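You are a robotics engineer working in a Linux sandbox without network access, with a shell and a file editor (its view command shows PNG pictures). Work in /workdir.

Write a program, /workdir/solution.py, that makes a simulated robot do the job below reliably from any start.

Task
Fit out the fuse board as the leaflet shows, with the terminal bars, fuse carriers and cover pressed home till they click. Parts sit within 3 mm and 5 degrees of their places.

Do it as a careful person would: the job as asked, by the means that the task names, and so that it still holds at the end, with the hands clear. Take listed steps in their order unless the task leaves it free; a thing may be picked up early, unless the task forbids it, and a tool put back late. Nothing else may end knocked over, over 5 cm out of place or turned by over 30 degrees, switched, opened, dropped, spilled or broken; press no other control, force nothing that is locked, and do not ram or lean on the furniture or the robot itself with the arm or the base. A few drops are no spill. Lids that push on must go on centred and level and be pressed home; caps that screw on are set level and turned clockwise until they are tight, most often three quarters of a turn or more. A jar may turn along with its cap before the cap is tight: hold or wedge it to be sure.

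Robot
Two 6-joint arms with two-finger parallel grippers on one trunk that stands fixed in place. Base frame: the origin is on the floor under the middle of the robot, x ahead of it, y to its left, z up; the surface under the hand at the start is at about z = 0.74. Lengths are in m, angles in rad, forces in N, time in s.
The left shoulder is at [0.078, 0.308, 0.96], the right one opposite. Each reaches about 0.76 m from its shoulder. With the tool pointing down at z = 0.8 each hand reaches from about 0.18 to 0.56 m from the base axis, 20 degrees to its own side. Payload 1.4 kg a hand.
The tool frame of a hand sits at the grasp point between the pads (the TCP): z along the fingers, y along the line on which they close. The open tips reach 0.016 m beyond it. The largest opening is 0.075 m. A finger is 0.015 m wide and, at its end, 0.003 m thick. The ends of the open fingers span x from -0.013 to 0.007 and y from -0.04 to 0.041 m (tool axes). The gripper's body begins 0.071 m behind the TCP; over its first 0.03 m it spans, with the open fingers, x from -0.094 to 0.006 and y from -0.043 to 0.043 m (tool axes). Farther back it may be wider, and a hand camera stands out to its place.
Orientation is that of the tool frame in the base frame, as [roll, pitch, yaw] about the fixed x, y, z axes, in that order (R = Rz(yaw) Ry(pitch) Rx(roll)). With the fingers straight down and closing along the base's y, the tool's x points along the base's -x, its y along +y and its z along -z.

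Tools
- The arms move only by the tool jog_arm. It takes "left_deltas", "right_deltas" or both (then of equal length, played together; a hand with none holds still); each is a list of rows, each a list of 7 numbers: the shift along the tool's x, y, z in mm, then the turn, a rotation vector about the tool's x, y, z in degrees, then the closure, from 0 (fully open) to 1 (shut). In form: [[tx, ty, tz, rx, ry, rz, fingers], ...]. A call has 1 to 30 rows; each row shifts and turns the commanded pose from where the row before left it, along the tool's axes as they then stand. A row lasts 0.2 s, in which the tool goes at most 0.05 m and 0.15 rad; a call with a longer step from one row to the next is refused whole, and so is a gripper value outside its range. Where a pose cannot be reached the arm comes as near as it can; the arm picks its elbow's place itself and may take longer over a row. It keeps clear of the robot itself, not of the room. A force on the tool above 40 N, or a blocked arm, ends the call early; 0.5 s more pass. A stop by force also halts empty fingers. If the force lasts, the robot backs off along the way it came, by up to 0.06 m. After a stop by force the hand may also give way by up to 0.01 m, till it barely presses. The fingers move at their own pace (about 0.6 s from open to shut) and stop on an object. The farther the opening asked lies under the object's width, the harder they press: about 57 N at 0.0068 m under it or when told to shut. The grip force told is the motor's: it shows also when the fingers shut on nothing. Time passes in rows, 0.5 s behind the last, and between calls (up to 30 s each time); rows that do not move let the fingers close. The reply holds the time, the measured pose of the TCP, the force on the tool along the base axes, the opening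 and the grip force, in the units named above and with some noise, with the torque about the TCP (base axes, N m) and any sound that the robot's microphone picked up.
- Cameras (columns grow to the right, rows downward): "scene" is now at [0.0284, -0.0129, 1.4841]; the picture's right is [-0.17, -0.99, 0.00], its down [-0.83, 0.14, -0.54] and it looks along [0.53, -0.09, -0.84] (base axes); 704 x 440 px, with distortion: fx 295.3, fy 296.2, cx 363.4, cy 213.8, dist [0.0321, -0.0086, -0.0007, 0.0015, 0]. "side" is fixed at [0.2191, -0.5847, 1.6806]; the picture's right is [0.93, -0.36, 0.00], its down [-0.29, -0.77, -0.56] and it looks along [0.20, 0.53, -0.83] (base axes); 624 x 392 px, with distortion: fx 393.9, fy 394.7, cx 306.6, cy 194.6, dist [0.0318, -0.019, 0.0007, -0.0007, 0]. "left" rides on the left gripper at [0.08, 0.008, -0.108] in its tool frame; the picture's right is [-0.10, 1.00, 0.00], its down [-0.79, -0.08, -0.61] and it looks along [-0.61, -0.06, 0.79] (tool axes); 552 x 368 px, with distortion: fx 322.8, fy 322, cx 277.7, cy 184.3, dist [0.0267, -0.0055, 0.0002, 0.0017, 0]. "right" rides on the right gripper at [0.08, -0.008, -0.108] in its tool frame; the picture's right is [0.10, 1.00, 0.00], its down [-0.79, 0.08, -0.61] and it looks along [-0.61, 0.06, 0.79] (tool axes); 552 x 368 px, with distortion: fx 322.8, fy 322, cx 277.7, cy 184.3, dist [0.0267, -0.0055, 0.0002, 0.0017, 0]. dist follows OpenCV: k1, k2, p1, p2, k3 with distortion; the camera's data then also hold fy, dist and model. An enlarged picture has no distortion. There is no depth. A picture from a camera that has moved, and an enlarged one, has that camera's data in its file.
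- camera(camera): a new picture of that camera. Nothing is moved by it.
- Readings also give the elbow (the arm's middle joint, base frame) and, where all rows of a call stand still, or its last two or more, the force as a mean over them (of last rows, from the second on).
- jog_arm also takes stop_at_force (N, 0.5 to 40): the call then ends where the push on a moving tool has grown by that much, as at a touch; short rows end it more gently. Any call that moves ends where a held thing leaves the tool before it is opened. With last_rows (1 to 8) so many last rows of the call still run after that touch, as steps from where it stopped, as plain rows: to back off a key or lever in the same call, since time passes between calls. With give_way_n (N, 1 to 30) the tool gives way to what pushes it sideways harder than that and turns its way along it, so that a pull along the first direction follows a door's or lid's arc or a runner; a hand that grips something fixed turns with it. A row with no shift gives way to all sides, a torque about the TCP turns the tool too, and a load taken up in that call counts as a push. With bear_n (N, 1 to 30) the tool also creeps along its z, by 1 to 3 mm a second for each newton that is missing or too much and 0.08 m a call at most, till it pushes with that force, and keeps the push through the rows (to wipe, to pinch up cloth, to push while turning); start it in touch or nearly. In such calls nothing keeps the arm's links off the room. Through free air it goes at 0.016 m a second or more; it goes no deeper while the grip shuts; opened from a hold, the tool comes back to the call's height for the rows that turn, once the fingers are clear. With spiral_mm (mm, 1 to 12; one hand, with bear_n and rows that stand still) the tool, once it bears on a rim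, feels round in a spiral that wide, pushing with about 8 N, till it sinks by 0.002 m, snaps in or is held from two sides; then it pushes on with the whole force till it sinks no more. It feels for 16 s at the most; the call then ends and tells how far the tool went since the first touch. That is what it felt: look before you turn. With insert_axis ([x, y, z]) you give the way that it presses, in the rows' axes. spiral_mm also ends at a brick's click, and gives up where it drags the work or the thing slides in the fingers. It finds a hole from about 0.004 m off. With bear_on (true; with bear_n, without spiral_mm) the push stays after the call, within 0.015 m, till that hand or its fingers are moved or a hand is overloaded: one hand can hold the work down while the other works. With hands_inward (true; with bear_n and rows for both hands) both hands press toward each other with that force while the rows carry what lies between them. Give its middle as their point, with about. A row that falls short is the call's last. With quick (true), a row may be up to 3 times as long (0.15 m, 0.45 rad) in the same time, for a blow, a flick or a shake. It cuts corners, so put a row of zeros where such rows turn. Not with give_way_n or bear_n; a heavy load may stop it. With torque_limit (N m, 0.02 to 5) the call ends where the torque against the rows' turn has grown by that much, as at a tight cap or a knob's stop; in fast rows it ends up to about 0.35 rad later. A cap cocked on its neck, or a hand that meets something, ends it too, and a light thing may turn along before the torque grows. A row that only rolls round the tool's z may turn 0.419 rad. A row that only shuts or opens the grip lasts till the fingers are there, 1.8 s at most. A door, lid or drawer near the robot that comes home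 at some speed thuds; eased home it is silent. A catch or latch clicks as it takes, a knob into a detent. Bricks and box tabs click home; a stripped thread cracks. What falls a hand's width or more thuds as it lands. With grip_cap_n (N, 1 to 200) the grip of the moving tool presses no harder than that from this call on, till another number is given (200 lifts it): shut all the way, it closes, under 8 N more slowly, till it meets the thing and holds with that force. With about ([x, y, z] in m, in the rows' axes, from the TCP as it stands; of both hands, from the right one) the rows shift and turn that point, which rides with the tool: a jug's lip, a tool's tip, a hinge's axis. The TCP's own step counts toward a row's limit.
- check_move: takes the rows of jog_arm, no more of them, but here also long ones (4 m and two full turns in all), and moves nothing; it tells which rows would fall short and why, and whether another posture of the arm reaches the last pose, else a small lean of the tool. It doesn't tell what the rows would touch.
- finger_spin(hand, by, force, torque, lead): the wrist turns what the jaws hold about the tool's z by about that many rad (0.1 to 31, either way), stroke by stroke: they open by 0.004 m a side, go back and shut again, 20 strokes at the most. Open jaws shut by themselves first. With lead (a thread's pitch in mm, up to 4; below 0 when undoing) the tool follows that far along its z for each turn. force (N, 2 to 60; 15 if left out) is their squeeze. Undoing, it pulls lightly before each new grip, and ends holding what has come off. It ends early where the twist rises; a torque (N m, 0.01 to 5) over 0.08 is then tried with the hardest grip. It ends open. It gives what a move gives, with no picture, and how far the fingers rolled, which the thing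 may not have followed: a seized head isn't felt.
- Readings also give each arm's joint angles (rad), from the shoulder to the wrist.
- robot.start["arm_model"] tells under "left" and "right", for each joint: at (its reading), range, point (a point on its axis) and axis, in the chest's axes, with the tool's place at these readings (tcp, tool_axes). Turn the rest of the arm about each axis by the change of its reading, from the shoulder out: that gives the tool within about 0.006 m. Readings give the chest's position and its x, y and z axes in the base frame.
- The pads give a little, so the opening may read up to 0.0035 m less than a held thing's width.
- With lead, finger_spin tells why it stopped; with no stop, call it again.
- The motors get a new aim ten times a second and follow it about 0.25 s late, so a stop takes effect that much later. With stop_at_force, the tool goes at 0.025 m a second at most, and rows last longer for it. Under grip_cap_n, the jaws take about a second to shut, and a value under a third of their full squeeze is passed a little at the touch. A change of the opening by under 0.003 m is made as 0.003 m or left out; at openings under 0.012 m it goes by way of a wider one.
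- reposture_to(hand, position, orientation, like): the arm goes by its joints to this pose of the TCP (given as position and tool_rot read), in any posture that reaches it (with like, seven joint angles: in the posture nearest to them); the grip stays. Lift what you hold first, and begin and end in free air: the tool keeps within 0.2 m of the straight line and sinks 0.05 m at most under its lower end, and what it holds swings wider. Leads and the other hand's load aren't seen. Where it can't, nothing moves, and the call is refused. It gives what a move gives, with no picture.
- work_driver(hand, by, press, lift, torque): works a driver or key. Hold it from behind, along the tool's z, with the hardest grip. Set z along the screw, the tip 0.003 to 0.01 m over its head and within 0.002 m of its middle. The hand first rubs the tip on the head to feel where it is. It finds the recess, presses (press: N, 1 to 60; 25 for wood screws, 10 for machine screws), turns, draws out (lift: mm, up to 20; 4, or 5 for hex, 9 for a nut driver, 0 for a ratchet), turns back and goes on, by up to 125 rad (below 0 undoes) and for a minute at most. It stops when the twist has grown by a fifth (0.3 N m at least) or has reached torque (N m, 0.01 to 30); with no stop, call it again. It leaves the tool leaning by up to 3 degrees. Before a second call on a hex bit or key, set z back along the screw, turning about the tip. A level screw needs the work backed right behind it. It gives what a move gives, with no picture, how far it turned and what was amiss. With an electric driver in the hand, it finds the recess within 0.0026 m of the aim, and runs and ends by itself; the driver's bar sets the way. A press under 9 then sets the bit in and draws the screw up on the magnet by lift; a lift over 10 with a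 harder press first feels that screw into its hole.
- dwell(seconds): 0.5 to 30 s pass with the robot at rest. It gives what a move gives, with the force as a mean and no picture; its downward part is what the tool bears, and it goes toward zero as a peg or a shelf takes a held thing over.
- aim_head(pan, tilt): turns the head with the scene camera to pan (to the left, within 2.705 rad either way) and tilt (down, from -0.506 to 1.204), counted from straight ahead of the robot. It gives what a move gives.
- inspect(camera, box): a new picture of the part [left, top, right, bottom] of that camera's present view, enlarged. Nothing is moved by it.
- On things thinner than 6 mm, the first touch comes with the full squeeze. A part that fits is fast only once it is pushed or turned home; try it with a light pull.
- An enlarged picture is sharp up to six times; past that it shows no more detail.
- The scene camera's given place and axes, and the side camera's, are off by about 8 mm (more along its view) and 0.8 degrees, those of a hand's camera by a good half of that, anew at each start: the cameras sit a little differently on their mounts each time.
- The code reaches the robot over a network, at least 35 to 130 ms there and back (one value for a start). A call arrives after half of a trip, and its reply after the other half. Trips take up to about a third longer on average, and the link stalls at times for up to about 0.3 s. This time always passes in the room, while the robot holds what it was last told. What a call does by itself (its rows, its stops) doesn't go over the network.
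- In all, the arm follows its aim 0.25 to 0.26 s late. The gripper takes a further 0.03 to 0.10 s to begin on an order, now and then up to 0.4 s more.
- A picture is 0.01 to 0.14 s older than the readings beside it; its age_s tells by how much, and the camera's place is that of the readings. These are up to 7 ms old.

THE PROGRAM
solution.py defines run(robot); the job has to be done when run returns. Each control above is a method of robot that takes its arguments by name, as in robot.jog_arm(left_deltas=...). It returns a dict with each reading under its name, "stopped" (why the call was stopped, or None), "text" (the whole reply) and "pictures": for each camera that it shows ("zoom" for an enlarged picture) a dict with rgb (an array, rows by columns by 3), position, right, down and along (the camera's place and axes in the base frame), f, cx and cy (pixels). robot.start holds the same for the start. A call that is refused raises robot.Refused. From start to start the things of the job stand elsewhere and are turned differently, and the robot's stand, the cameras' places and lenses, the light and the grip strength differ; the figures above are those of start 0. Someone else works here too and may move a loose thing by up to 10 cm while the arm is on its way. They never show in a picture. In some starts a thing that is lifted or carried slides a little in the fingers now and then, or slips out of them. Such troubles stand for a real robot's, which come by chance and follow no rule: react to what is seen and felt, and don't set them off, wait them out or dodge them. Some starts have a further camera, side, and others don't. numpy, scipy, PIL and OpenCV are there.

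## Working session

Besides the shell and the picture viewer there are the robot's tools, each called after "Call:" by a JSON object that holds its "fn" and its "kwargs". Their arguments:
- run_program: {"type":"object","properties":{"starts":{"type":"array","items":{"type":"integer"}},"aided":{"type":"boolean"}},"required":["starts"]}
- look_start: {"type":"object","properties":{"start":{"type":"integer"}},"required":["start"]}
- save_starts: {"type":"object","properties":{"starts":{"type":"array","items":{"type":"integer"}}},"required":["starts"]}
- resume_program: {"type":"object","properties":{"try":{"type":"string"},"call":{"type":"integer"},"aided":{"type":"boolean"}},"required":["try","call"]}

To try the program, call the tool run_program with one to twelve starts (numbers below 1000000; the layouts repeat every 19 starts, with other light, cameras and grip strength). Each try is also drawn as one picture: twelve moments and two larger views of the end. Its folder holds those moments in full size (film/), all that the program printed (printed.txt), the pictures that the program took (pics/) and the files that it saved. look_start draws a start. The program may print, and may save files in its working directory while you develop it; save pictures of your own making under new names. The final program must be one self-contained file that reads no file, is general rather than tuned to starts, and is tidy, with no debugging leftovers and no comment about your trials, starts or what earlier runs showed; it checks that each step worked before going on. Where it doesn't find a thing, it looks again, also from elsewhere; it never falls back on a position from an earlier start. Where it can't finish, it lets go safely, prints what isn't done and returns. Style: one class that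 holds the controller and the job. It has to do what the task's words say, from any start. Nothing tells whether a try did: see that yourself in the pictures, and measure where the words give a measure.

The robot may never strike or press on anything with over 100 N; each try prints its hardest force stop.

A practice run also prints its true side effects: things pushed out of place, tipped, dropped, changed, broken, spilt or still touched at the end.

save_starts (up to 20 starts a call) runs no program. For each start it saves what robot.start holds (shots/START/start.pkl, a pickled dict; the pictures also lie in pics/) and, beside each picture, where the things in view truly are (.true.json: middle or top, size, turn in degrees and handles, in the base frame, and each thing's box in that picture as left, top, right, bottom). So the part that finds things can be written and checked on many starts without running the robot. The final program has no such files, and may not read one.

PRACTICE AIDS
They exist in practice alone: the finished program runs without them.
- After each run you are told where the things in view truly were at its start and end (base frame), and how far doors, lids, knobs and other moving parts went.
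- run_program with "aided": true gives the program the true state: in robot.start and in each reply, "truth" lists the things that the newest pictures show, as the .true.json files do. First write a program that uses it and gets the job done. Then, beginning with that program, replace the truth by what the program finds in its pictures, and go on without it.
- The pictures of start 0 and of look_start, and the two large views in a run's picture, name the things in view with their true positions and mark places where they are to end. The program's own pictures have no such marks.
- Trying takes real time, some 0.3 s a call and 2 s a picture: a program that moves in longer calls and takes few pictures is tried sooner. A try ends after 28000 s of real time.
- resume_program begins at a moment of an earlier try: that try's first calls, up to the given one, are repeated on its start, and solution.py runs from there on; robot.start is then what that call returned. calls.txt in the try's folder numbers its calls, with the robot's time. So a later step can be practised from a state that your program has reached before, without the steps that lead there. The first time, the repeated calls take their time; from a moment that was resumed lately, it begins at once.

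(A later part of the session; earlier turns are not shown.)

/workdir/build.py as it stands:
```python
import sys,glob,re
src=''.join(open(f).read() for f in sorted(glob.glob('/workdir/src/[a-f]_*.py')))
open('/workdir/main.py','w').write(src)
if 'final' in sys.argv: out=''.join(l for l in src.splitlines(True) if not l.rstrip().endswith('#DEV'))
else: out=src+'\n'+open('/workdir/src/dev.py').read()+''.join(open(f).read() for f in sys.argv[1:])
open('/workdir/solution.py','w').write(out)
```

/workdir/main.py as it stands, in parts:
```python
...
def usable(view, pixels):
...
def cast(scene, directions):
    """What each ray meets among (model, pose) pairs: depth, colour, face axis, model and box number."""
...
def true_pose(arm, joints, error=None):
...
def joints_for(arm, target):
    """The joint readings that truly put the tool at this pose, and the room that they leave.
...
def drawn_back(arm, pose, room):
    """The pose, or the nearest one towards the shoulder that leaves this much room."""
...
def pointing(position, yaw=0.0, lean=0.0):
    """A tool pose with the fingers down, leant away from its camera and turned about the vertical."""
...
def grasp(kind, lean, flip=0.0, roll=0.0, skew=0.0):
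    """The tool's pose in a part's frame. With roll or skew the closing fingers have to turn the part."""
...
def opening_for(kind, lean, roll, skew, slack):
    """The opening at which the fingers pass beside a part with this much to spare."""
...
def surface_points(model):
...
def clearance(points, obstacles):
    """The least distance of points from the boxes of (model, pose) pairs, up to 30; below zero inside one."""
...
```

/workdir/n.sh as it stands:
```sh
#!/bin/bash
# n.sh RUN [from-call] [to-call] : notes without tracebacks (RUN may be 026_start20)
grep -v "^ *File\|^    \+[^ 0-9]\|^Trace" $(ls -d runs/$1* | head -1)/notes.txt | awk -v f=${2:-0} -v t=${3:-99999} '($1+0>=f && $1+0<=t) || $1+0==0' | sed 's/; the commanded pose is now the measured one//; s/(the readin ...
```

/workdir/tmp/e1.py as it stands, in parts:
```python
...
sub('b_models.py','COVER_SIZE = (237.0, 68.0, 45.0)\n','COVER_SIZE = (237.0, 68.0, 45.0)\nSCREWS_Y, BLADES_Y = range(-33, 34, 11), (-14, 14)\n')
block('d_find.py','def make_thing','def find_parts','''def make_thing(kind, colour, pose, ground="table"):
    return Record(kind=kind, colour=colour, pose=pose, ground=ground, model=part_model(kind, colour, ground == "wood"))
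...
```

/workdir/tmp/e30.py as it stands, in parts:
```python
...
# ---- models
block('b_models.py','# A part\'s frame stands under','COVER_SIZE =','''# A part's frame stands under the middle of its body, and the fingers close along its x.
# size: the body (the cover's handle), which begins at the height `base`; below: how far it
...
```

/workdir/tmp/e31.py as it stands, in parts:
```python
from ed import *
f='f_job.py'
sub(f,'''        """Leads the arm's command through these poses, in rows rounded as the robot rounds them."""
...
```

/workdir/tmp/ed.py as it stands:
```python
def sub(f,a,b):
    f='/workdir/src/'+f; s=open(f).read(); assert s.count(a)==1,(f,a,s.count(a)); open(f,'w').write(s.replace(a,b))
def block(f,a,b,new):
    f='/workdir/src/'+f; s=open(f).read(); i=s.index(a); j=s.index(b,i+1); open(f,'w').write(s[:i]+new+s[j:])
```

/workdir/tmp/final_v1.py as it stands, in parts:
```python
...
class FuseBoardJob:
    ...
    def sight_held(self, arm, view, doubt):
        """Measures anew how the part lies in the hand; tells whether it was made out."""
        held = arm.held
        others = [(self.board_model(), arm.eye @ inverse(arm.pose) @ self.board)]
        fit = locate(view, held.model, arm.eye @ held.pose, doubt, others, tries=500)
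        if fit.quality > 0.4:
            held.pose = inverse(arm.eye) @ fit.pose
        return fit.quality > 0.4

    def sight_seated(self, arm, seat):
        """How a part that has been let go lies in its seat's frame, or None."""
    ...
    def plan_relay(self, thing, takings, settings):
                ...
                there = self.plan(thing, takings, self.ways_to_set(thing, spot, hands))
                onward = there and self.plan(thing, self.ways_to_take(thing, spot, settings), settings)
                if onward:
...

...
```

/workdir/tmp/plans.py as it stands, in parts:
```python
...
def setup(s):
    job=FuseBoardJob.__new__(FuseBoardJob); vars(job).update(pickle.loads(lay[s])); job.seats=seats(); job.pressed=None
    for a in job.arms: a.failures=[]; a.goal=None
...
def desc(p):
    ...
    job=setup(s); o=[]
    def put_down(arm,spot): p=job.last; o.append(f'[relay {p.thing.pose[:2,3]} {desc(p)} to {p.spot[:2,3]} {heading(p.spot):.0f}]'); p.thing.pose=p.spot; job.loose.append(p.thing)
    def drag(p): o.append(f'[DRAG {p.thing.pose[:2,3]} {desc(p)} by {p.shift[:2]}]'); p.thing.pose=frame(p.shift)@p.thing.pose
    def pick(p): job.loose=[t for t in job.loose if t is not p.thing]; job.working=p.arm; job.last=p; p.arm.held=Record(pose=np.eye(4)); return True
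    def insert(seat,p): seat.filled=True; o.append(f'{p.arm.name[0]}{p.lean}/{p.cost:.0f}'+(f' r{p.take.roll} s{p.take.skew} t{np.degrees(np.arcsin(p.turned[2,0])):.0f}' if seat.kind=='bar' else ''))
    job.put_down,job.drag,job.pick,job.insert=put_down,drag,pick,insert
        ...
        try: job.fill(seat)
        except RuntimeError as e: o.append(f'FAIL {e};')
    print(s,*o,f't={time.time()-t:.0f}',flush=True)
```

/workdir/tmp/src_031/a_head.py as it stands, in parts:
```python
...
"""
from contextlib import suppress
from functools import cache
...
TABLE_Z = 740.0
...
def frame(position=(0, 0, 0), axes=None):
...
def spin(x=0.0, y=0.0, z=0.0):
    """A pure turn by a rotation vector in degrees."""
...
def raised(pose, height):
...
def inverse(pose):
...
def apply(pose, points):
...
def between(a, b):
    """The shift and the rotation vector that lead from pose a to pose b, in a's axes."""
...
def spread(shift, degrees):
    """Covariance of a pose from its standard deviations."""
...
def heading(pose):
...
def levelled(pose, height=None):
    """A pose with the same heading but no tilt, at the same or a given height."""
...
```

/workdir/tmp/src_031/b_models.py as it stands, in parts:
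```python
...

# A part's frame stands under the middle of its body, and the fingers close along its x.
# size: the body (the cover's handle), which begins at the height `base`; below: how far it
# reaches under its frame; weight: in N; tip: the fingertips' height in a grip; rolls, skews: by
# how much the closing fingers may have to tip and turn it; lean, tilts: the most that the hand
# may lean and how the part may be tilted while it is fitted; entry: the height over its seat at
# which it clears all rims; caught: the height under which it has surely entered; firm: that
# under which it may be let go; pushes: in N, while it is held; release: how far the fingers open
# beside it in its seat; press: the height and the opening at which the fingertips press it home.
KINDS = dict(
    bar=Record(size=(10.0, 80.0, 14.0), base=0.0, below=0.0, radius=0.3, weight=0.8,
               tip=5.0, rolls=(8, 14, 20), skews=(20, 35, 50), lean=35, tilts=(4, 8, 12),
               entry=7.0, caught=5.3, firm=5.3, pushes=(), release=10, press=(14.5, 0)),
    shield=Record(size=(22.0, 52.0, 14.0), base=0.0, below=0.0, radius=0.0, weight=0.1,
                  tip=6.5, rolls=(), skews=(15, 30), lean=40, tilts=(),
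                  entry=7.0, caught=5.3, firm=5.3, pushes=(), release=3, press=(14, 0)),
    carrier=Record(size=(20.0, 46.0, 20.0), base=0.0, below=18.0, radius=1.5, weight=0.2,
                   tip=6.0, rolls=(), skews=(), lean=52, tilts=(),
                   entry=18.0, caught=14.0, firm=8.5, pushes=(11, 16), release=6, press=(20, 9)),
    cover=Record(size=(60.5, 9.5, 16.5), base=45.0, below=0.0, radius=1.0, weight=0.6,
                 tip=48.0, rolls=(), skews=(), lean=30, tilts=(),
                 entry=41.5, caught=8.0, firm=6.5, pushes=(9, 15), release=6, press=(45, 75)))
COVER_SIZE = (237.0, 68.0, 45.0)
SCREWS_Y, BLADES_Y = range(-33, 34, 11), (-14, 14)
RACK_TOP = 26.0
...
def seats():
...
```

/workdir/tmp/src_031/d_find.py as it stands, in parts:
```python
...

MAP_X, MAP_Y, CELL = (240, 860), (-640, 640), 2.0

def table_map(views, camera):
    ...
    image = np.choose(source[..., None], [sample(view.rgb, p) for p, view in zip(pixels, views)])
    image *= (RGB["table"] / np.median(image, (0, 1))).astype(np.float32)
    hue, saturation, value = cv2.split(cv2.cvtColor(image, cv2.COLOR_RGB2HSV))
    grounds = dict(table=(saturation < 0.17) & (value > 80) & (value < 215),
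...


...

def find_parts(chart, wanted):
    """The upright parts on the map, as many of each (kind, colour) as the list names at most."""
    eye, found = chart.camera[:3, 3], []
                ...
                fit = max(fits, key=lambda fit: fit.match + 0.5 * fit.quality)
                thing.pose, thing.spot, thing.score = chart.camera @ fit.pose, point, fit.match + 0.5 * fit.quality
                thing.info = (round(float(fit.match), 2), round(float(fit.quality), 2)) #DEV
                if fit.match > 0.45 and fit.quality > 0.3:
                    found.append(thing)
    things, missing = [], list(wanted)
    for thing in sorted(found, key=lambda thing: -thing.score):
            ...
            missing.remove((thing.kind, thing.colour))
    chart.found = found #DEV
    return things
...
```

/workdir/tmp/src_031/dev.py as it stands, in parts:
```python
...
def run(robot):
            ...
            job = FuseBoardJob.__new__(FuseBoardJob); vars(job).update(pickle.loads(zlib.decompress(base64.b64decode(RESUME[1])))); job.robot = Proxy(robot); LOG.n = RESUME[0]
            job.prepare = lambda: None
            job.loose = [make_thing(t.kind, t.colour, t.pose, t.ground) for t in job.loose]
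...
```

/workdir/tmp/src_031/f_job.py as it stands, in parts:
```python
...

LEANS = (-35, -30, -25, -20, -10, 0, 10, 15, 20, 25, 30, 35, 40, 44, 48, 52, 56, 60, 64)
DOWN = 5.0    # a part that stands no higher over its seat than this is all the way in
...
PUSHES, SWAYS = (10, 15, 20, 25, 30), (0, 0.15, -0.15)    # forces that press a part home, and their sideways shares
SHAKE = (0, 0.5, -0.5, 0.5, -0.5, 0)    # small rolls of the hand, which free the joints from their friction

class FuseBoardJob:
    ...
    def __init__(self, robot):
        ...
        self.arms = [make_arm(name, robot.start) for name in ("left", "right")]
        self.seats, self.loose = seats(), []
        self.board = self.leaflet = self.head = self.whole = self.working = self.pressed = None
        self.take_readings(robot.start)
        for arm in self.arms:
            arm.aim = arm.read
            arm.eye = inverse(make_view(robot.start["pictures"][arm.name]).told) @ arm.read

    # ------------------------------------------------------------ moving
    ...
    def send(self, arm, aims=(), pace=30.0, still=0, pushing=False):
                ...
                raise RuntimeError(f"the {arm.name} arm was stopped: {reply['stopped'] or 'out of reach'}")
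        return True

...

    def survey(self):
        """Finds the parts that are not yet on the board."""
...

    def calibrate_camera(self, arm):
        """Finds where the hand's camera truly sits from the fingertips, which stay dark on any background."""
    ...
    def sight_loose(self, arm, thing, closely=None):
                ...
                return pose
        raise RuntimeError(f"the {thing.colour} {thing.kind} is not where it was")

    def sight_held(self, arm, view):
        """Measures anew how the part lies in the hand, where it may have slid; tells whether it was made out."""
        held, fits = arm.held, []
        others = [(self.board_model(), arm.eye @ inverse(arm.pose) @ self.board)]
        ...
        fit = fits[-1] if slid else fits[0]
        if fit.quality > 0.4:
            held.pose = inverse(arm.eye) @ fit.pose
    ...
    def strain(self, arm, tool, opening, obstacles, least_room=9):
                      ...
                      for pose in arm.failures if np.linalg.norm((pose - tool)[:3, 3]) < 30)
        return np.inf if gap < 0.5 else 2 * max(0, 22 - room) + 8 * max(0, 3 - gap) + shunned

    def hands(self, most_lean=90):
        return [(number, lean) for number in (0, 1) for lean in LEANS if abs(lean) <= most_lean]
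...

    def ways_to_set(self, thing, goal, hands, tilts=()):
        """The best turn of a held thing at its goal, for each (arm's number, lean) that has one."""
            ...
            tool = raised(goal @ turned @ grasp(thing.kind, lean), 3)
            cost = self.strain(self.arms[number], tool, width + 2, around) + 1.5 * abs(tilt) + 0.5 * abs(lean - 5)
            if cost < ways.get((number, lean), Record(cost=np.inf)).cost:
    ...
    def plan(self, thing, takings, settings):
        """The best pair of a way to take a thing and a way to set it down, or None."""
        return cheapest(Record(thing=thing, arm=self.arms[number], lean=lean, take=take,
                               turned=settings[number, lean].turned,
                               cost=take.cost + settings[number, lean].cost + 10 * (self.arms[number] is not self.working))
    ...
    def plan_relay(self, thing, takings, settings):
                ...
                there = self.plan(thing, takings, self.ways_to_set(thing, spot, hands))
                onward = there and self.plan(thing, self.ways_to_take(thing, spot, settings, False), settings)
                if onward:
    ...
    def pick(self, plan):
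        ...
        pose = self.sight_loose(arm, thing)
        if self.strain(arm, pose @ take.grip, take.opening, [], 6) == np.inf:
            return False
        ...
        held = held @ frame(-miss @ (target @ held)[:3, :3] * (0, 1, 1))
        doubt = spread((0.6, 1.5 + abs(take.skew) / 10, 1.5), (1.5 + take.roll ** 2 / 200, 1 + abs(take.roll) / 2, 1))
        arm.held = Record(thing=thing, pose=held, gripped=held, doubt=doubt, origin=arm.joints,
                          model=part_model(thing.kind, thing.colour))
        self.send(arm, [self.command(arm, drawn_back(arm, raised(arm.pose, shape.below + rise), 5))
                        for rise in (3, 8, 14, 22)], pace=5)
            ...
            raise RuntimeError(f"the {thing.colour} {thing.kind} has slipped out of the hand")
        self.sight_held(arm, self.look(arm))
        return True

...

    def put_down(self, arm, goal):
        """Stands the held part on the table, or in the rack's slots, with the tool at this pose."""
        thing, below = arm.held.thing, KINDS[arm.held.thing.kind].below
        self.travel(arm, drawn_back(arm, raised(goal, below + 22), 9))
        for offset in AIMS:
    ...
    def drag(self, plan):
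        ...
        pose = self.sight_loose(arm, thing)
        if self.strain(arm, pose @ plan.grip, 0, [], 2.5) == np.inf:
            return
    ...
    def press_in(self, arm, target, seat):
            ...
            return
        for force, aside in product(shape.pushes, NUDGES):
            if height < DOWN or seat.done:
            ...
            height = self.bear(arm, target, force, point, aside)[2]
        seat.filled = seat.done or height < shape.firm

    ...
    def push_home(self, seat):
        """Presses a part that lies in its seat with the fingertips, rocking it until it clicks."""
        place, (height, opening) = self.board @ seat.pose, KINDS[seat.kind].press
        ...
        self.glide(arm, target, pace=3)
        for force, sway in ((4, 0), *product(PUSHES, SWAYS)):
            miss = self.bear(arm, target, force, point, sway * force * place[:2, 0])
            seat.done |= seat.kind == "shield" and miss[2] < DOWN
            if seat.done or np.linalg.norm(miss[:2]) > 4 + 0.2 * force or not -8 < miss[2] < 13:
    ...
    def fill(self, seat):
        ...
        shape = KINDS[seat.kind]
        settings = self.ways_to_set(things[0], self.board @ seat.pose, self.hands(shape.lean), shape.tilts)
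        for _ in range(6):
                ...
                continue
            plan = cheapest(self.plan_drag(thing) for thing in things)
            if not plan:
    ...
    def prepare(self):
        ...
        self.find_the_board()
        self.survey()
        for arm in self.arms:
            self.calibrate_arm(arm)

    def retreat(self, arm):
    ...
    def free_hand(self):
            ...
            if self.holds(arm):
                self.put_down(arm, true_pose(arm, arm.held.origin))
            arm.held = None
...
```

```bash
cd /workdir; cat > tmp/t.py <<'E'
import glob,re
for f in sorted(glob.glob('/workdir/runs/031*/notes.txt')):
    L=[l.split() for l in open(f)]; head=''; seen=0
    for i,w in enumerate(L):
        if len(w)>3 and w[2]=='==': head=' '.join(w[3:10]); seen=0
        if len(w)>3 and w[2]=='held' and L[i+1][2]=='held' and L[i+1][0]==w[0]:
            v=L[i+1]; d=float(v[3])+float(v[4])-float(w[3])-float(w[4])
            seen+=1
            if seen<4: print(f[-12:-10],w[0],head[:30].ljust(30),' '.join(w[3:]).ljust(44),' '.join(v[3:]).ljust(44),f'{d:.2f}')
E
python3 tmp/t.py | awk '{print}' | cut -c1-150
```

```text
76 86 terminal bar 1 left -20 0 0    0.83 0.72 [0.2 0.5 0.0 -0.1 0.1 0.1]         0.80 0.88 [0.0 -0.5 1.9 -2.2 0.0 -0.3]       0.13
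76 111 terminal bar 2 right 35 -20 -2 0.72 0.57 [0.1 -1.8 -1.0 1.3 3.5 0.5]        0.73 0.93 [-0.0 -1.3 -2.4 -0.1 3.2 0.6]      0.37
76 142 terminal bar 2 right 35 -20 -2 0.78 0.75 [0.1 1.4 -0.9 1.7 -3.8 0.1]        0.79 0.92 [-0.2 1.8 -0.2 3.1 -3.1 0.4]       0.18
76 155 terminal bar 2 right 35 -20 -2 0.82 0.75 [0.2 -0.3 0.0 4.0 -3.7 0.6]        0.82 0.88 [0.1 2.6 0.2 6.8 -3.8 0.1]         0.13
76 544 green carrier of way 1 right 5 0.63 0.65 [-0.6 -0.0 2.2 -1.0 0.1 -0.9]      0.78 0.69 [-0.4 -0.9 1.0 -4.5 -0.1 -1.1]     0.19
76 571 red carrier of way 2 right 48  0.64 0.74 [-0.8 0.1 2.9 -1.2 -0.1 -0.6]      0.79 0.74 [-0.5 -3.0 -0.0 -10.8 -0.4 -0.4]   0.15
76 578 red carrier of way 2 right 48  0.77 0.50 [-0.5 -0.5 -0.4 -0.2 0.1 -0.4]     0.83 0.97 [-0.5 0.4 3.2 -0.2 -0.0 -0.7]      0.53
76 636 blue carrier of way 4 right 35 0.79 0.66 [-0.3 0.1 0.2 -0.7 0.2 -0.2]       0.82 0.77 [-0.3 -1.2 1.2 -0.4 -0.6 -0.8]     0.14
76 788 white carrier of way 7 right 2 0.86 0.72 [-0.3 -0.1 0.3 -0.3 -0.1 -0.2]     0.87 0.91 [-0.0 -1.9 3.5 2.7 0.6 0.1]        0.20
77 180 terminal bar 2 right 35 -14 -2 0.68 0.74 [-0.1 -3.7 -0.2 0.5 1.4 0.0]       0.68 0.57 [-0.1 -0.9 -0.3 3.5 0.2 -0.1]      -0.17
77 220 terminal bar 2 right 35 -14 -2 0.62 0.65 [-0.1 0.6 0.8 -2.8 2.1 -0.2]       0.67 0.76 [0.1 -2.8 3.5 -0.7 2.1 0.2]        0.16
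77 231 terminal bar 2 right 35 -14 -2 0.77 0.74 [0.0 -3.8 -0.1 1.0 0.9 0.1]        0.74 0.82 [-0.0 -3.9 -0.0 1.0 1.0 0.2]       0.05
77 566 green carrier of way 1 right 5 0.67 0.62 [-0.4 -0.6 1.5 -0.7 0.2 -0.2]      0.84 0.60 [-0.2 -2.1 0.4 -4.4 0.1 -0.4]      0.15
77 591 red carrier of way 2 right 48  0.67 0.61 [-0.6 0.0 2.5 -0.9 -0.1 -0.4]      0.86 0.62 [-0.3 -3.1 1.7 -5.1 0.0 -0.1]      0.20
77 598 red carrier of way 2 right 48  0.79 0.67 [-0.3 -0.5 -0.3 -1.7 0.0 -0.2]     0.84 1.00 [-0.2 -0.3 2.8 -0.4 0.2 -0.3]      0.38
78 115 terminal bar 2 right 35 20 0   0.57 0.69 [-0.0 -1.7 -0.4 3.1 0.0 0.4]       0.60 0.68 [0.0 -2.3 -0.1 2.9 0.2 0.3]        0.02
78 117 terminal bar 2 right 35 20 0   0.63 0.74 [0.8 -0.8 -0.4 3.7 -5.0 0.9]       0.70 0.75 [0.2 -4.3 -1.0 -0.6 0.6 0.5]       0.08
78 173 terminal bar 2 right -20 -20 0 0.04 0.65 [0.0 -0.6 -0.9 -1.2 2.4 0.0]       0.08 0.62 [0.3 -0.2 -2.7 -0.6 -5.1 0.3]      0.01
78 303 terminal bar 2 right 35 20 0   0.69 0.67 [0.1 -1.4 -2.0 2.9 -2.2 -0.3]      0.71 0.91 [0.0 -4.0 -2.2 -0.4 -2.2 0.4]      0.26
78 363 terminal bar 2 right 35 20 0   0.70 0.66 [-0.1 -1.9 -1.1 3.4 2.9 -0.3]      0.73 0.85 [-0.0 -4.3 -2.0 -0.6 3.9 -0.4]     0.22
78 365 terminal bar 2 right 35 20 0   0.75 0.74 [-0.1 -1.6 -1.3 3.3 2.1 0.0]       0.74 0.76 [-0.2 -1.2 -2.2 2.6 1.9 0.0]       0.01
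78 370 terminal bar 2 right 35 20 0   0.66 0.62 [0.1 -0.0 0.3 -0.1 5.2 0.2]        0.77 0.90 [0.1 -2.9 -2.1 3.6 0.6 0.7]        0.39
78 751 green carrier of way 1 right 5 0.45 0.38 [0.4 -0.1 -1.6 0.8 -0.2 0.3]       0.72 0.43 [0.1 3.8 -2.3 1.4 -0.6 -0.2]       0.32
78 757 green carrier of way 1 right 5 0.70 0.65 [0.3 0.1 -1.8 0.7 0.2 0.9]         0.82 0.81 [0.0 3.0 -0.9 5.0 0.1 0.6]         0.28
78 759 green carrier of way 1 right 5 0.70 0.63 [0.3 0.1 -1.8 0.7 0.2 0.7]         0.84 0.81 [-0.1 2.5 -0.8 5.1 -0.4 0.4]       0.32
78 836 green carrier of way 1 right 5 0.56 0.50 [0.1 0.4 -1.5 1.0 -0.3 -0.0]       0.77 0.57 [-0.0 3.2 -2.7 -0.1 0.2 0.3]       0.28
78 876 red carrier of way 2 right 48  0.39 0.39 [0.1 0.1 -0.5 0.3 -0.4 -0.1]       0.76 0.58 [-0.1 7.6 -3.3 -0.7 -0.1 0.2]      0.56
78 880 red carrier of way 2 right 48  0.71 0.47 [0.3 0.4 -0.7 0.4 -0.8 -0.1]       0.81 0.71 [-0.0 7.6 -2.5 1.4 0.0 -0.0]       0.34
78 906 white carrier of way 3 right 4 0.52 0.69 [0.0 -0.6 -1.3 -0.7 -0.1 0.1]      0.54 0.69 [0.0 -0.8 -1.2 -0.8 -0.1 0.2]      0.02
78 910 white carrier of way 3 right 4 0.81 0.70 [-0.0 -0.3 -0.8 0.3 0.1 0.2]       0.81 0.76 [0.0 -0.8 -2.4 -4.1 -0.3 0.2]      0.06
78 1070 yellow carrier of way 6 right  0.78 0.61 [-0.0 0.6 -0.4 -1.3 -0.2 0.1]      0.82 0.61 [-0.1 0.9 -0.5 -1.3 -0.3 0.0]      0.04
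80 75 terminal bar 1 left 35 0 0     0.60 0.66 [-0.5 -1.7 0.1 0.7 -0.4 -0.7]      0.59 0.63 [-0.3 -1.1 -1.8 -1.4 -0.4 -0.7]    -0.04
80 77 terminal bar 1 left 35 0 0     0.72 0.61 [-0.4 -1.0 -1.4 -0.8 -0.2 -0.7]    0.71 0.69 [-0.3 -1.0 -1.9 -1.4 -0.4 -0.8]    0.07
80 82 terminal bar 1 left 35 0 0     0.70 0.65 [-0.4 -1.1 -1.4 -0.8 -0.1 -0.7]    0.74 0.71 [-0.2 -0.1 0.5 3.1 -0.3 -0.8]      0.10
80 128 terminal bar 2 right 35 -20 -2 0.73 0.68 [-0.1 -0.2 -0.9 2.4 -2.9 -0.2]     0.73 0.76 [-0.1 -2.0 -2.5 -1.8 -1.9 -0.3]    0.08
80 132 terminal bar 2 right 35 -20 -2 0.71 0.69 [-0.1 -2.1 -1.3 -0.4 -0.7 -0.5]    0.71 0.77 [-0.1 -1.3 -2.3 -0.9 -1.4 -0.3]    0.08
80 140 terminal bar 2 right 35 -20 -2 0.77 0.73 [-0.0 -2.1 -0.6 2.7 -0.9 -0.5]     0.76 0.84 [-0.4 1.4 -2.4 4.2 -1.8 0.2]       0.10
83 82 terminal bar 1 left -10 0 0    0.72 0.72 [-0.0 -0.3 1.3 -0.8 -0.0 -0.3]     0.72 0.76 [0.1 -1.4 2.0 -3.5 -0.0 -0.7]      0.04
83 84 terminal bar 1 left -10 0 0    0.73 0.67 [0.0 -0.2 1.0 -0.6 -0.0 -0.2]      0.73 0.74 [0.1 -2.2 0.9 -6.0 -0.0 -0.5]      0.07
```

View /workdir/runs/031_start84/film/10_475s.png

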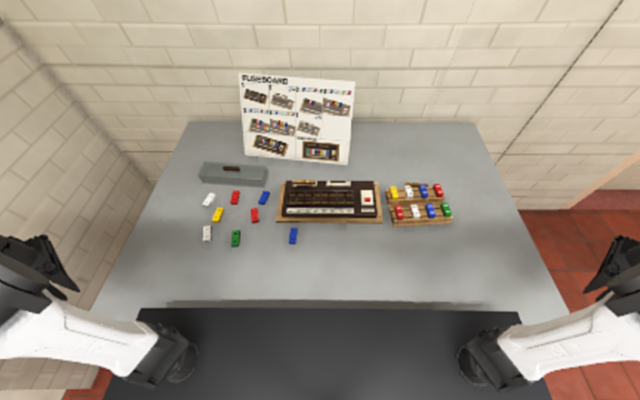

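```bash
cd /workdir; ./n.sh 031_start84 37 52 | cut -c1-140; python3 show.py 031_start84 40,51 2 "" 1 nofit 2>&1 | tail -3; sed -n 1,60p show.py
```

```text
  37    78 checkpoint
  37    78 == relay [658.6 -251.0] right 0 20 0 26.00 94.00 [360.0 -60.0] -45.00
  40    92 loose -0.01 0.00 [-0.2 -0.0 -0.1 -0.0 0.0 -0.0]
  40    92 MISHAP the brass bar is not where it was
  46   102 survey 18 of 19
  47   119 checkpoint
  47   119 == relay [746.9 -266.1] right 48 -20 -50 46.00 165.51 [360.0 -60.0] -45.00
  51   133 loose 0.73 0.86 [-3.0 -3.3 -3.7 -0.4 -0.1 0.0]
  51   133 == relay [743.5 -269.1] right 48 -20 -35 38.00 151.84 [360.0 -60.0] -45.00
"""python3 show.py RUN call[,call..] [cols] [crop x0,y0,x1,y1] [zoom] [nofit] -> tmp/a.png with the fits drawn"""
import sys,pickle,glob
from main import *
from util import load,tile
def rundir(r): return sorted(glob.glob(f'/workdir/runs/{r}*'))[0]
def picfile(run,call):
    d=rundir(run)
    calls=[int(l.split()[0]) for l in open(d+'/calls.txt') if l.split()[-1]=='inspect']
    files=sorted(glob.glob(d+'/pics/*_zoom.png'),key=lambda f:int(f.split('/')[-1].split('_')[0]))
    return files[calls.index(call)-len(calls)]
def getview(run,f):
    p=load(picfile(run,f['call'])); v=make_view(p); v.raw=p['rgb']; v.free=cv2.imdecode(f['free'],0); return v
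def getlog(run):
    L=pickle.load(open(rundir(run)+"/log.pkl","rb"))
    for f in L.fits:
        for m in [f["model"]]+[o[0] for o in f["others"]]:
            if not hasattr(m,"grooves"): m.grooves=np.zeros((0,3))
    return L
def draw(im,v,model,pose,others,zoom,col):
    o=outline(v,model,pose,others,True)
    for (u,w),c in zip(project(v,apply(pose,o.points)),o.crease):
        u,w=int(round((u+.5)*zoom-.5)),int(round((w+.5)*zoom-.5))
        if 0<=u<im.shape[1] and 0<=w<im.shape[0]: cv2.circle(im,(u,w),int(zoom>1.4),(255,255,0) if c else col,-1)
if __name__=='__main__':
    run=sys.argv[1]; L=getlog(run); ims=[]; zoom=float(sys.argv[5]) if len(sys.argv)>5 else 1
    for c in map(int,sys.argv[2].split(',')):
        im=cv2.resize(cv2.imread(picfile(run,c)),None,fx=zoom,fy=zoom,interpolation=cv2.INTER_CUBIC)
        im=(255*(im/255.)**.7).astype(np.uint8)
        for f in L.fits:
            if f['call']==c and 'nofit' not in sys.argv: draw(im,getview(run,f),f['model'],f['fit'].pose,f['others'],zoom,(255,0,255) if len(f['model'].span)>10 else (0,255,0))
        if len(sys.argv)>4 and ',' in sys.argv[4]:
            x0,y0,x1,y1=[int(int(x)*zoom) for x in sys.argv[4].split(',')]; im=im[y0:y1,x0:x1].copy()
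        cv2.putText(im,str(c),(3,14),0,.5,(255,255,255)); ims.append(im)
    cv2.imwrite('/workdir/tmp/a.png',tile(ims,int(sys.argv[3]) if len(sys.argv)>3 else 3))
```

View /workdir/tmp/a.png

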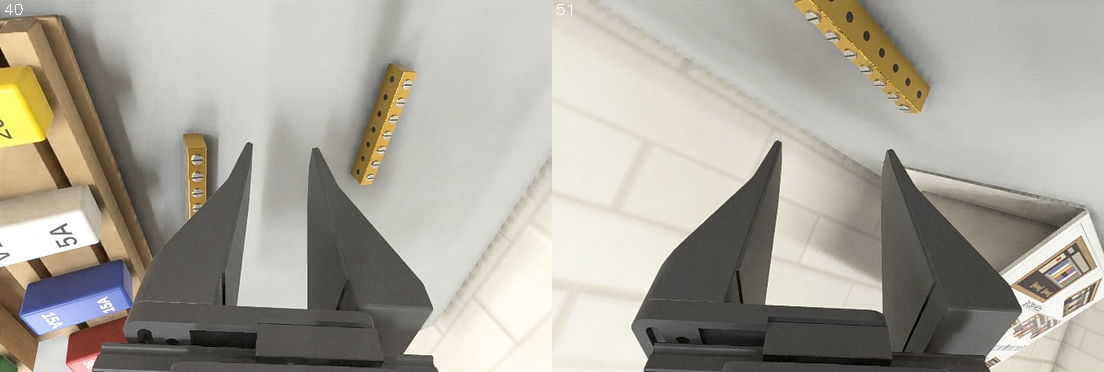

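```bash
cd /workdir/tmp; cat > e32.py <<'E'
from ed import *
# ---- kinds
block('b_models.py',"# A part's frame stands","COVER_SIZE =",'''# A part's frame stands under the middle of its body, and the fingers close along its x.
# size: the body (the cover's handle), which begins at the height `base`; below: how far it
# reaches under its frame; weight: in N; tip: the fingertips' height in a grip; slants: by how
# much the closing fingers may have to tip and turn it; leans, tilts: how the hand may lean and
# the part be tilted while it is fitted; entry: the height over its seat at which it clears all
# rims; caught: the height under which it has surely entered; firm: that under which it may be
# let go; pushes: in N, while it is held; release: how far the fingers open beside it in its
# seat; press: the height and the opening at which the fingertips press it home.
KINDS = dict(
    bar=Record(size=(10.0, 80.0, 14.0), base=0.0, below=0.0, radius=0.3, weight=0.8, tip=5.0,
               slants=((8, 0), (14, 0), (20, 0), (0, 20), (8, 20), (14, 20), (0, 35), (0, 50)),
               leans=(-35, -10), tilts=(2, 4, 6, 8, 10, 12),
               entry=7.0, caught=5.3, firm=5.3, pushes=(), release=10, press=(14.5, 0)),
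    shield=Record(size=(22.0, 52.0, 14.0), base=0.0, below=0.0, radius=0.0, weight=0.1, tip=6.5,
                  slants=((0, 15), (0, 30)), leans=(-35, 40), tilts=(),
                  entry=7.0, caught=5.3, firm=5.3, pushes=(), release=3, press=(14, 0)),
    carrier=Record(size=(20.0, 46.0, 20.0), base=0.0, below=18.0, radius=1.5, weight=0.2, tip=6.0,
                   slants=(), leans=(-35, 52), tilts=(),
                   entry=18.0, caught=14.0, firm=10.0, pushes=(11, 15, 19, 23), release=6, press=(20, 9)),
    cover=Record(size=(60.5, 9.5, 16.5), base=45.0, below=0.0, radius=1.0, weight=0.6, tip=48.0,
                 slants=(), leans=(-30, 30), tilts=(),
                 entry=41.5, caught=8.0, firm=7.0, pushes=(9, 14, 19), release=6, press=(45, 75)))
''')
# ---- map with a mask, phantoms
sub('d_find.py','(-640, 640), 2.0','(-570, 570), 2.0')
sub('d_find.py','''    image *= (RGB["table"] / np.median(image, (0, 1))).astype(np.float32)
''','''    shown = np.choose(source, [usable(view, p) for p, view in zip(pixels, views)])
    grey = shown & (np.ptp(image, axis=2) < 0.25 * image.max(2)) & (image.max(2) > 60)
    image *= (RGB["table"] / np.median(image[grey if grey.any() else shown], 0)).astype(np.float32)
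    image[~shown] = RGB["table"]
''')
sub('d_find.py','''def find_parts(chart, wanted):
    """The upright parts on the map, as many of each (kind, colour) as the list names at most."""''','''def find_parts(chart, wanted, known):
    """The upright parts on the map, at most those of a list of (kind, colour), and none behind a known thing."""''')
sub('d_find.py','''                thing.pose, thing.spot, thing.score = chart.camera @ fit.pose, point, fit.match + 0.5 * fit.quality
''','''                thing.pose = levelled(chart.camera @ fit.pose, TABLE_Z + height)
                thing.score = fit.match + 0.5 * fit.quality
''')
block('d_find.py','    things, missing = [], list(wanted)','    chart.found','''    things, missing, scene = [], list(wanted), [(model, frame(-eye) @ pose) for model, pose in known]
    for thing in sorted(found, key=lambda thing: -thing.score):
        top = apply(thing.pose, [(0, 0, top_of(thing.kind) - 3)]) - eye
        if (thing.kind, thing.colour) in missing and cast(scene, top).depth[0] > 1.01:
            things.append(thing)
            missing.remove((thing.kind, thing.colour))
            scene.append((thing.model, frame(-eye) @ thing.pose))
''')
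# ---- job
f='f_job.py'
block(f,'LEANS = (','SHAKE = ','''LEANS = (-35, -30, -25, -20, -15, -10, 0, 10, 15, 20, 25, 30, 35, 40, 44, 48, 52, 56, 60, 64)
DOWN = 5.0    # a shield that stands no higher over its seat than this is all the way in
FLEX = 0.45    # mm for each newton by which the arm bends without its readings showing it
AIMS = ((-0.6, 0), (-2.2, 0), (1.2, 0), (-0.6, 2), (-0.6, -2), (-4, 0), (3, 0),
        (-2.5, 2), (-2.5, -2), (1.2, 2), (1.2, -2), (-0.6, 0))    # where to try when a part lands on a rim
NUDGES = ((0, 0), (-4, 0), (4, 0), (0, 2), (0, -2))    # sideways forces that free a part hanging on an edge
PUSHES = (4, 10, 14, 18, 21, 24, 27, 30)    # the forces with which the fingertips press a part home
''')
sub(f,'self.seats, self.loose = seats(), []','self.seats, self.loose, self.mirages = seats(), [], []')
block(f,'    def survey(self):','    def calibrate_camera','''    def unseen(self):
        """The kinds and colours of the parts that are neither on the board nor known to lie elsewhere."""
        wanted = Counter((seat.kind, seat.colour) for seat in self.seats if not seat.filled)
        return list((wanted - Counter((thing.kind, thing.colour) for thing in self.loose)).elements())

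    def survey(self):
        """Finds the parts that are not yet on the board; the hands look for those hidden from the head."""
        for arm in self.arms:
            self.park(arm)
        views = [self.zoom_on(self.head, (290, 810), (y - 240, y + 240)) for y in (-340, 0, 340)]
        self.loose = []
        self.loose = find_parts(table_map(views, self.head), self.unseen(), self.obstacles() + self.mirages)
        self.mirages = []
        note('survey', len(self.loose), 'missing', self.unseen()) #DEV
        for arm, y in product(self.arms[::-1], (460, 350, 240, 130)):
            if self.unseen():
                station = pointing((540, arm.side * y, 890), -arm.side * 80)
                self.approach(arm, drawn_back(arm, station, 14), FULL_OPENING)
                chart = table_map([self.look(arm)], arm.pose @ inverse(arm.eye))
                self.loose += find_parts(chart, self.unseen(), self.obstacles())
                note('search', arm.name, y, [(t.kind, t.colour, t.pose[:2, 3].round(), t.info) for t in chart.found], self.unseen()) #DEV

''')
sub('a_head.py','from contextlib','from collections import Counter\nfrom contextlib')
sub(f,'''        raise RuntimeError(f"the {thing.colour} {thing.kind} is not where it was")''','''        self.mirages.append((thing.model, thing.pose))
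        raise RuntimeError(f"the {thing.colour} {thing.kind} is not where it was")''')
block(f,'        held, fits = arm.held, []','        if fit.quality > 0.4:','''        held = arm.held
        others = [(self.board_model(), arm.eye @ inverse(arm.pose) @ self.board)]
        near, far = (locate(view, held.model, arm.eye @ held.gripped, cov, others, tries=500)
                     for cov in (GRIP_DOUBT, GRIP_DOUBT + spread((0.3, 5, 4), (9, 1, 1))))
        for fit in near, far: note('held', fit.match, fit.quality, between(arm.eye @ held.gripped, fit.pose) * DEG) #DEV
        slid = far.match + far.quality > near.match + near.quality + 0.22
        fit = far if slid else near
''')
sub(f,'SHAKE = (0,','GRIP_DOUBT = spread((0.6, 1.8, 1.5), (1.5, 1, 1))    # of a part\'s pose in the hand\nSHAKE = (0,')
block(f,'    def hands(self','    def ways_to_set','''    def hands(self, least=-90, most=90):
        return [(number, lean) for number in (0, 1) for lean in LEANS if least <= lean <= most]

    def ways_to_take(self, thing, pose, hands, slants=()):
        """The best grip on a thing at this pose, for each (arm's number, lean) that has one."""
        around, points, ways = self.obstacles(thing), surface_points(thing.model), {}
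        slants = [(0, 0), *dict.fromkeys((a * roll, b * skew) for roll, skew in slants for a in (-1, 1) for b in (-1, 1)
                                         if clearance(apply(pose @ spin(z=b * skew), points), around) > 4)]
        for hand, (roll, skew), flip, slack in product(hands, slants, (0, 180), (14, 8)):
            cost, best = 1.5 * abs(roll) + 0.7 * abs(skew) + 14 - slack, ways.get(hand, Record(cost=np.inf))
            if cost < best.cost:
                grip = grasp(thing.kind, hand[1], flip, roll, skew)
                opening = opening_for(thing.kind, hand[1], roll, skew, slack)
                cost += self.strain(self.arms[hand[0]], pose @ grip, opening, around)
                if cost < best.cost:
                    ways[hand] = Record(cost=cost, grip=grip, opening=opening)
                    ways[hand].roll, ways[hand].skew = roll, skew #DEV
        return ways

''')
sub(f,'''width + 2, around) + 1.5 * abs(tilt) + 0.5 * abs(lean - 5)''','''width + 2, around) + 3 * abs(tilt) + 0.5 * abs(lean - 5)''')
sub(f,'''lean=lean, take=take,
''','''lean=lean, take=take, spot=None,
''')
sub(f,'self.ways_to_take(thing, spot, settings, False)','self.ways_to_take(thing, spot, settings)')
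sub(f,'''        if self.strain(arm, pose @ take.grip, take.opening, [], 6) == np.inf:''','''        if joints_for(arm, raised(pose @ take.grip, 10))[1] < 6:''')
sub(f,'''        if self.strain(arm, pose @ plan.grip, 0, [], 2.5) == np.inf:''','''        if joints_for(arm, raised(pose @ plan.grip, 10))[1] < 2.5:''')
block(f,'        doubt = spread((0.6, 1.5 + abs','        self.send(arm, [self.command(arm, drawn_back(arm, raised(arm.pose, shape.below','''        rest = arm.joints if plan.spot is None else joints_for(arm, plan.spot @ plan.turned @ inverse(held))[0]
        arm.held = Record(thing=thing, model=part_model(thing.kind, thing.colour), pose=held, gripped=held, rest=rest)
''')
sub(f,'''        self.sight_held(arm, self.look(arm))
        return True''','''        return True''')
sub(f,'''    def put_down(self, arm, goal):
        """Stands the held part on the table, or in the rack's slots, with the tool at this pose."""
        thing, below = arm.held.thing, KINDS[arm.held.thing.kind].below
''','''    def put_down(self, arm):
        """Stands the held part on its resting place on the table, or in the rack's slots."""
        thing, below, goal = arm.held.thing, KINDS[arm.held.thing.kind].below, true_pose(arm, arm.held.rest)
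''')
sub(f,'self.put_down(arm, true_pose(arm, arm.held.origin))','self.put_down(arm)')
block(f,'        for force, aside in product(shape.pushes, NUDGES):','        seat.filled = seat.done or','''        most = max(self.strength(arm, target, point) + 2, 11)
        for force in (force for force in shape.pushes if force <= most and not seat.done):
            for aside in NUDGES:
                height = self.bear(arm, target, force, point, aside)[2]
                if height < shape.firm or seat.done:
                    break
''')
block(f,'        for force, sway in ((4, 0)','            seat.done |=','''        for force in PUSHES:
            miss = self.bear(arm, target, force, point)
''')
sub(f,'with the fingertips, rocking it until it clicks.','with the fingertips, ever harder until it clicks.')
block(f,'        settings = self.ways_to_set(things[0]','            plan = cheapest(self.plan_drag','''        settings = self.ways_to_set(things[0], self.board @ seat.pose, self.hands(*shape.leans), shape.tilts)
        slants = () if shape.tilts else shape.slants
        for _ in range(8):
            plan = cheapest(self.plan(thing, self.ways_to_take(thing, thing.pose, settings, slants), settings)
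                            for thing in things)
            if plan:
                note('==', seat.name, plan.arm.name, plan.lean, plan.take.roll, plan.take.skew, plan.take.opening, plan.cost, 'tilt', np.degrees(np.arcsin(plan.turned[2, 0]))) #DEV
                if self.pick(plan):
                    return self.insert(seat, plan)
                continue
            takings = [self.ways_to_take(thing, thing.pose, self.hands(), shape.slants) for thing in things]
            plan = cheapest(self.plan_relay(thing, ways, settings) for thing, ways in zip(things, takings) if ways)
            if plan:
                note('== relay', plan.thing.pose[:2, 3], plan.arm.name, plan.lean, plan.take.roll, plan.take.skew, plan.take.opening, plan.cost, plan.spot[:2, 3], heading(plan.spot)) #DEV
                if self.pick(plan):
                    self.put_down(plan.arm)
                continue
''')
sub(f,'''        self.survey()
        for arm in self.arms:
            self.calibrate_arm(arm)
''','''        for arm in self.arms:
            self.calibrate_arm(arm)
        self.survey()
''')
sub('dev.py',"job.prepare = lambda: None","job.prepare = lambda: None; job.mirages = []")
E
python3 e32.py; cd ..; python3 build.py; sed -i 's/def put_down(arm,spot)/def put_down(arm)/; s/job.pressed=None$/job.pressed=None; job.mirages=[]/' tmp/plans.py; time bash tmp/pp.sh bar | cut -c1-330; python3 tmp/carstat.py 031 cover; cat tmp/surv2.py
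```

```text
0 [relay [ 642. -402.] r -15 r14 s0 room21 c102 to [ 360. -120.] -45] l-20/48 r0 s0 t8 [relay [ 677. -191.] r 44 r0 s-50 room24 c134 to [ 360. -120.] 45] r-30/50 r0 s0 t-8 t=8
1 [relay [ 634. -231.] r -10 r14 s0 room22 c84 to [360. -60.] -45] l-30/35 r0 s0 t2 [DRAG [ 774. -260.] r 0 r58 s0 room6 c700 by [-120.    1.]] [relay [ 654. -258.] r 0 r20 s0 room16 c129 to [ 360. -120.] 0] r-30/53 r0 s0 t-8 t=8
2 [relay [ 595. -272.] r 0 r14 s0 room29 c94 to [360. -60.] -45] l-20/51 r0 s0 t8 [relay [ 646. -367.] r -10 r20 s0 room22 c138 to [ 360. -120.] 0] r-25/68 r0 s0 t-10 t=10
3 [relay [ 614. -252.] r 0 r8 s0 room24 c99 to [360. -60.] -45] l-30/65 r0 s0 t12 r-30/73 r0 s0 t-6 t=7
4 [relay [ 682. -205.] r 25 r20 s0 room22 c120 to [405. -60.] -45] l-20/59 r0 s0 t12 [relay [ 701. -386.] r 44 r14 s-20 room22 c140 to [ 405. -120.] 45] r-30/52 r0 s0 t-8 t=10
5 [relay [ 609. -296.] r 25 r0 s0 room25 c64 to [ 360. -120.] -45] l-30/35 r0 s0 t2 [relay [ 695. -209.] r 44 r0 s-35 room26 c127 to [ 405. -120.] 45] r-30/54 r0 s0 t-8 t=12
6 [relay [ 706. -378.] r 48 r20 s0 room20 c133 to [360. -60.] -45] l-35/53 r0 s0 t6 [relay [ 668. -157.] r 48 r14 s-20 room9 c168 to [ 405. -120.] 0] r-25/58 r0 s0 t-10 t=10
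7 [relay [ 686. -211.] r -10 r20 s0 room12 c125 to [360. -60.] -45] l-20/40 r0 s0 t6 [DRAG [ 749. -360.] r 0 r50 s0 room27 c664 by [-89.  14.]] [relay [ 660. -346.] r 0 r20 s0 room24 c104 to [ 405. -120.] 0] r-30/42 r0 s0 t-4 t=9
8 [relay [ 663. -260.] r 0 r20 s0 room22 c110 to [360. -60.] -45] l-15/56 r0 s0 t12 [DRAG [ 752. -274.] r 0 r50 s0 room28 c680 by [-75.   7.]] [relay [ 677. -267.] r 0 r20 s0 room12 c131 to [ 405. -120.] 0] r-30/48 r0 s0 t-6 t=8
9 [relay [ 648. -162.] r 40 r0 s-20 room25 c102 to [360. -60.] -45] l-30/52 r0 s0 t8 [relay [ 716. -341.] r 48 r0 s-50 room18 c145 to [ 360. -120.] 0] r-30/47 r0 s0 t-8 t=8
10 [relay [ 650. -311.] r 0 r20 s0 room29 c106 to [360. -60.] -45] l-25/52 r0 s0 t8 [relay [ 679. -169.] r 48 r0 s-20 room22 c121 to [ 360. -120.] 45] r-30/54 r0 s0 t-4 t=9
11 [relay [ 551. -277.] r 10 r0 s0 room28 c74 to [360. -60.] -45] l-30/53 r0 s0 t8 [relay [ 645. -399.] r 40 r0 s0 room22 c106 to [ 360. -120.] 45] r-25/55 r0 s0 t-12 t=10
12 [relay [ 568. -286.] r 0 r0 s0 room26 c72 to [360. -60.] -45] l-15/50 r0 s0 t10 r-30/72 r0 s0 t-8 t=5
13 [relay [ 588. -249.] r 0 r8 s0 room23 c76 to [360. -60.] -45] l-25/43 r0 s0 t6 r-30/64 r0 s0 t-8 t=6
14 [relay [ 651. -232.] r 0 r20 s0 room22 c117 to [360.   0.] -45] l-35/61 r0 s0 t10 [relay [ 649. -392.] r 40 r14 s0 room24 c118 to [ 405. -120.] 0] r-30/49 r0 s0 t-6 t=12
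15 [relay [ 565. -288.] r 0 r0 s0 room25 c80 to [360. -60.] -45] l-20/58 r0 s0 t12 [relay [ 674. -399.] r 48 r0 s20 room26 c122 to [360. -60.] 45] r-25/53 r0 s0 t-8 t=9
16 [relay [ 722. -251.] r 48 r0 s50 room18 c124 to [360. -60.] -45] l-25/37 r0 s0 t4 [DRAG [ 756. -354.] r 0 r58 s0 room13 c693 by [-87.  23.]] [relay [ 669. -331.] r 35 r14 s-20 room22 c137 to [ 405. -120.] 0] r-30/57 r0 s0 t-8 t=7
17 [relay [ 665. -257.] r -15 r20 s0 room17 c114 to [ 360. -120.] -45] l-15/44 r0 s0 t8 [relay [ 707. -358.] r 48 r14 s20 room19 c157 to [ 360. -120.] 45] r-30/62 r0 s0 t-10 t=8
18 [relay [ 682. -173.] r 44 r20 s0 room24 c118 to [360. -60.] -45] l-30/48 r0 s0 t6 [relay [ 704. -346.] r 48 r0 s50 room16 c180 to [ 360. -120.] 0] r-30/61 r0 s0 t-8 t=8
t76 cover left 25: 4(2) S q0.94 z2.1 p1.1 r0.0
t76 push cover left [0.0 -30.0 0.0] 18: 4(2) 10(4) 10~(4) 10~(3) 15(4)* S q0.98 z-0.2 p-0.4 r0.4
t78 cover left 25: 4(2) S q0.00 z-3.3 p-6.1 r1.3
t78 push cover left [0.0 -30.0 0.0] 18: 4(3) 10(4) 10~(4) 10~(4,y3) 15(5) 15~(5) 15~(5,y4) 20(5,x-4)* S q0.00 z-4.0 p-7.1 r1.2
import sys; sys.path.insert(0,'/workdir/tmp')
from st import *
import main,glob
main.note=lambda *a:None
def chart(run,k=0):
    L=getlog(run); n=[int(l.split()[0]) for l in L.lines if ' survey ' in l][k]
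    j=state(run,min(L.states)); return table_map([make_view(load(picfile(run,c))) for c in (n-2,n-1,n)],j.head),j
if __name__=='__main__':
  for run in sys.argv[1:]:
    ch,j=chart(run); wanted=[(s.kind,s.colour) for s in j.seats]
    ts=find_parts(ch,wanted); miss=list(wanted)
    for t in ts: miss.remove((t.kind,t.colour))
    print(run,'missing',miss,'weakest',[(t.kind,t.colour,t.info) for t in sorted(ts,key=lambda t:t.score)[:2]],'best reject',[(t.kind,t.colour,t.info,t.pose[:2,3]) for t in sorted([t for t in ch.found if all(np.linalg.norm(t.spot-u.spot)>20 for u in ts)],key=lambda t:-t.score)[:2]])
    if miss:
        k,c=miss[0]; g='wood' if k=='carrier' else 'table'
        con=contrasts(ch,np.maximum(KINDS[k].size[:2],14),g); print([(p[:2],y) for p,y,v in spots(ch,con,c,g,6)])
        cv2.imwrite('tmp/a.png',ch.views[2].rgb[...,::-1].astype(np.uint8))
real	1m22.802s
user	2m41.305s
sys	0m0.230s
```

```bash
cd /workdir/tmp; python3 - <<'E'
from ed import *
sub('f_job.py','2 * max(0, 22 - room) + 8','0.15 * max(0, 22 - room) ** 2 + 8')
E
cd ..; python3 build.py; cat > tmp/moved.py <<'E'
import sys; sys.path.insert(0,'/workdir/tmp')
from plans import *
kind=sys.argv[1]; rng=np.random.default_rng(int(sys.argv[2])); bad=0; N=int(sys.argv[3])
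for n in range(N):
    s=rng.integers(19); job=setup(s); o=[]
    ts=[t for t in job.loose if t.kind==kind]; t=ts[rng.integers(len(ts))]; old=t.pose
    while 1:
        a=rng.uniform(0,6.28); r=rng.uniform(30,100); t.pose=frame((r*np.cos(a),r*np.sin(a),0))@old@spin(z=rng.uniform(-25,25))
        if clearance(apply(t.pose,surface_points(t.model)),job.obstacles(t))>12 and t.pose[0,3]<785: break
    start=t.pose
    def put_down(arm): p=job.last; o.append(f'[relay {p.thing.pose[:2,3]} {desc(p)}]'); p.thing.pose=p.spot; job.loose.append(p.thing)
    def drag(p): o.append(f'[DRAG {p.thing.pose[:2,3]} {desc(p)} by {p.shift[:2]}]'); p.thing.pose=frame(p.shift)@p.thing.pose
    def pick(p): job.loose=[t for t in job.loose if t is not p.thing]; job.working=p.arm; job.last=p; p.arm.held=Record(pose=np.eye(4)); return True
    def insert(seat,p): seat.filled=True; o.append(f'{p.arm.name[0]}{p.lean}')
    job.put_down,job.drag,job.pick,job.insert=put_down,drag,pick,insert
    order=list(KINDS); job.loose=[x for x in job.loose if order.index(x.kind)>=order.index(kind)]
    for seat in job.seats:
        if order.index(seat.kind)<order.index(kind): seat.filled=True
        if seat.kind==kind:
            try: job.fill(seat)
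            except RuntimeError as e: o.append(f'FAIL {e};'); bad+=1
    if any('FAIL' in x for x in o) or 'v' in sys.argv: print(s,t.colour,start[:2,3],f'{heading(start):.0f}',*o,flush=True)
print('bad',bad,'of',N)
E
export OMP_NUM_THREADS=1 OPENBLAS_NUM_THREADS=1; (timeout 560 python3 tmp/moved.py bar 1 45 > tmp/p1.txt &  timeout 560 python3 tmp/moved.py bar 2 45 > tmp/p2.txt; wait); cat tmp/p1.txt tmp/p2.txt | cut -c1-300
```

```text
bad 0 of 45
7 brass [ 783. -339.] 148 [relay [ 686. -211.] r 30 r20 s0 room14 c118] l-25 FAIL the brass bar cannot be got at;
bad 1 of 45
```

```bash
cd /workdir; export OMP_NUM_THREADS=1 OPENBLAS_NUM_THREADS=1; (timeout 500 python3 tmp/moved.py shield 1 25 > tmp/p1.txt &  timeout 500 python3 tmp/moved.py cover 2 50 > tmp/p2.txt; wait); cat tmp/p1.txt tmp/p2.txt | cut -c1-300; cat tmp/st.py
```

```text
10 blue [713. 146.] 75 l10 l15 l20 l20 l25 l30 l35 FAIL the blue shield cannot be got at;
bad 1 of 25
3 brown [779. 343.] 82 FAIL the brown cover cannot be got at;
0 brown [774. 319.] 129 FAIL the brown cover cannot be got at;
6 brown [765. 320.] 124 FAIL the brown cover cannot be got at;
12 brown [784. 380.] 69 FAIL the brown cover cannot be got at;
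bad 4 of 50
import sys; sys.path.insert(0,'/workdir')
from show import *
np.set_printoptions(precision=1,suppress=True,linewidth=200)
def state(run,cp):
    j=FuseBoardJob.__new__(FuseBoardJob); vars(j).update(pickle.loads(getlog(run).states[cp]))
    j.loose=[make_thing(t.kind,t.colour,t.pose,t.ground) for t in j.loose]
    old=j.seats; j.seats=seats()
    for a,b in zip(old,j.seats): b.filled=a.filled; b.done=getattr(a,'done',a.filled)
    return j
```

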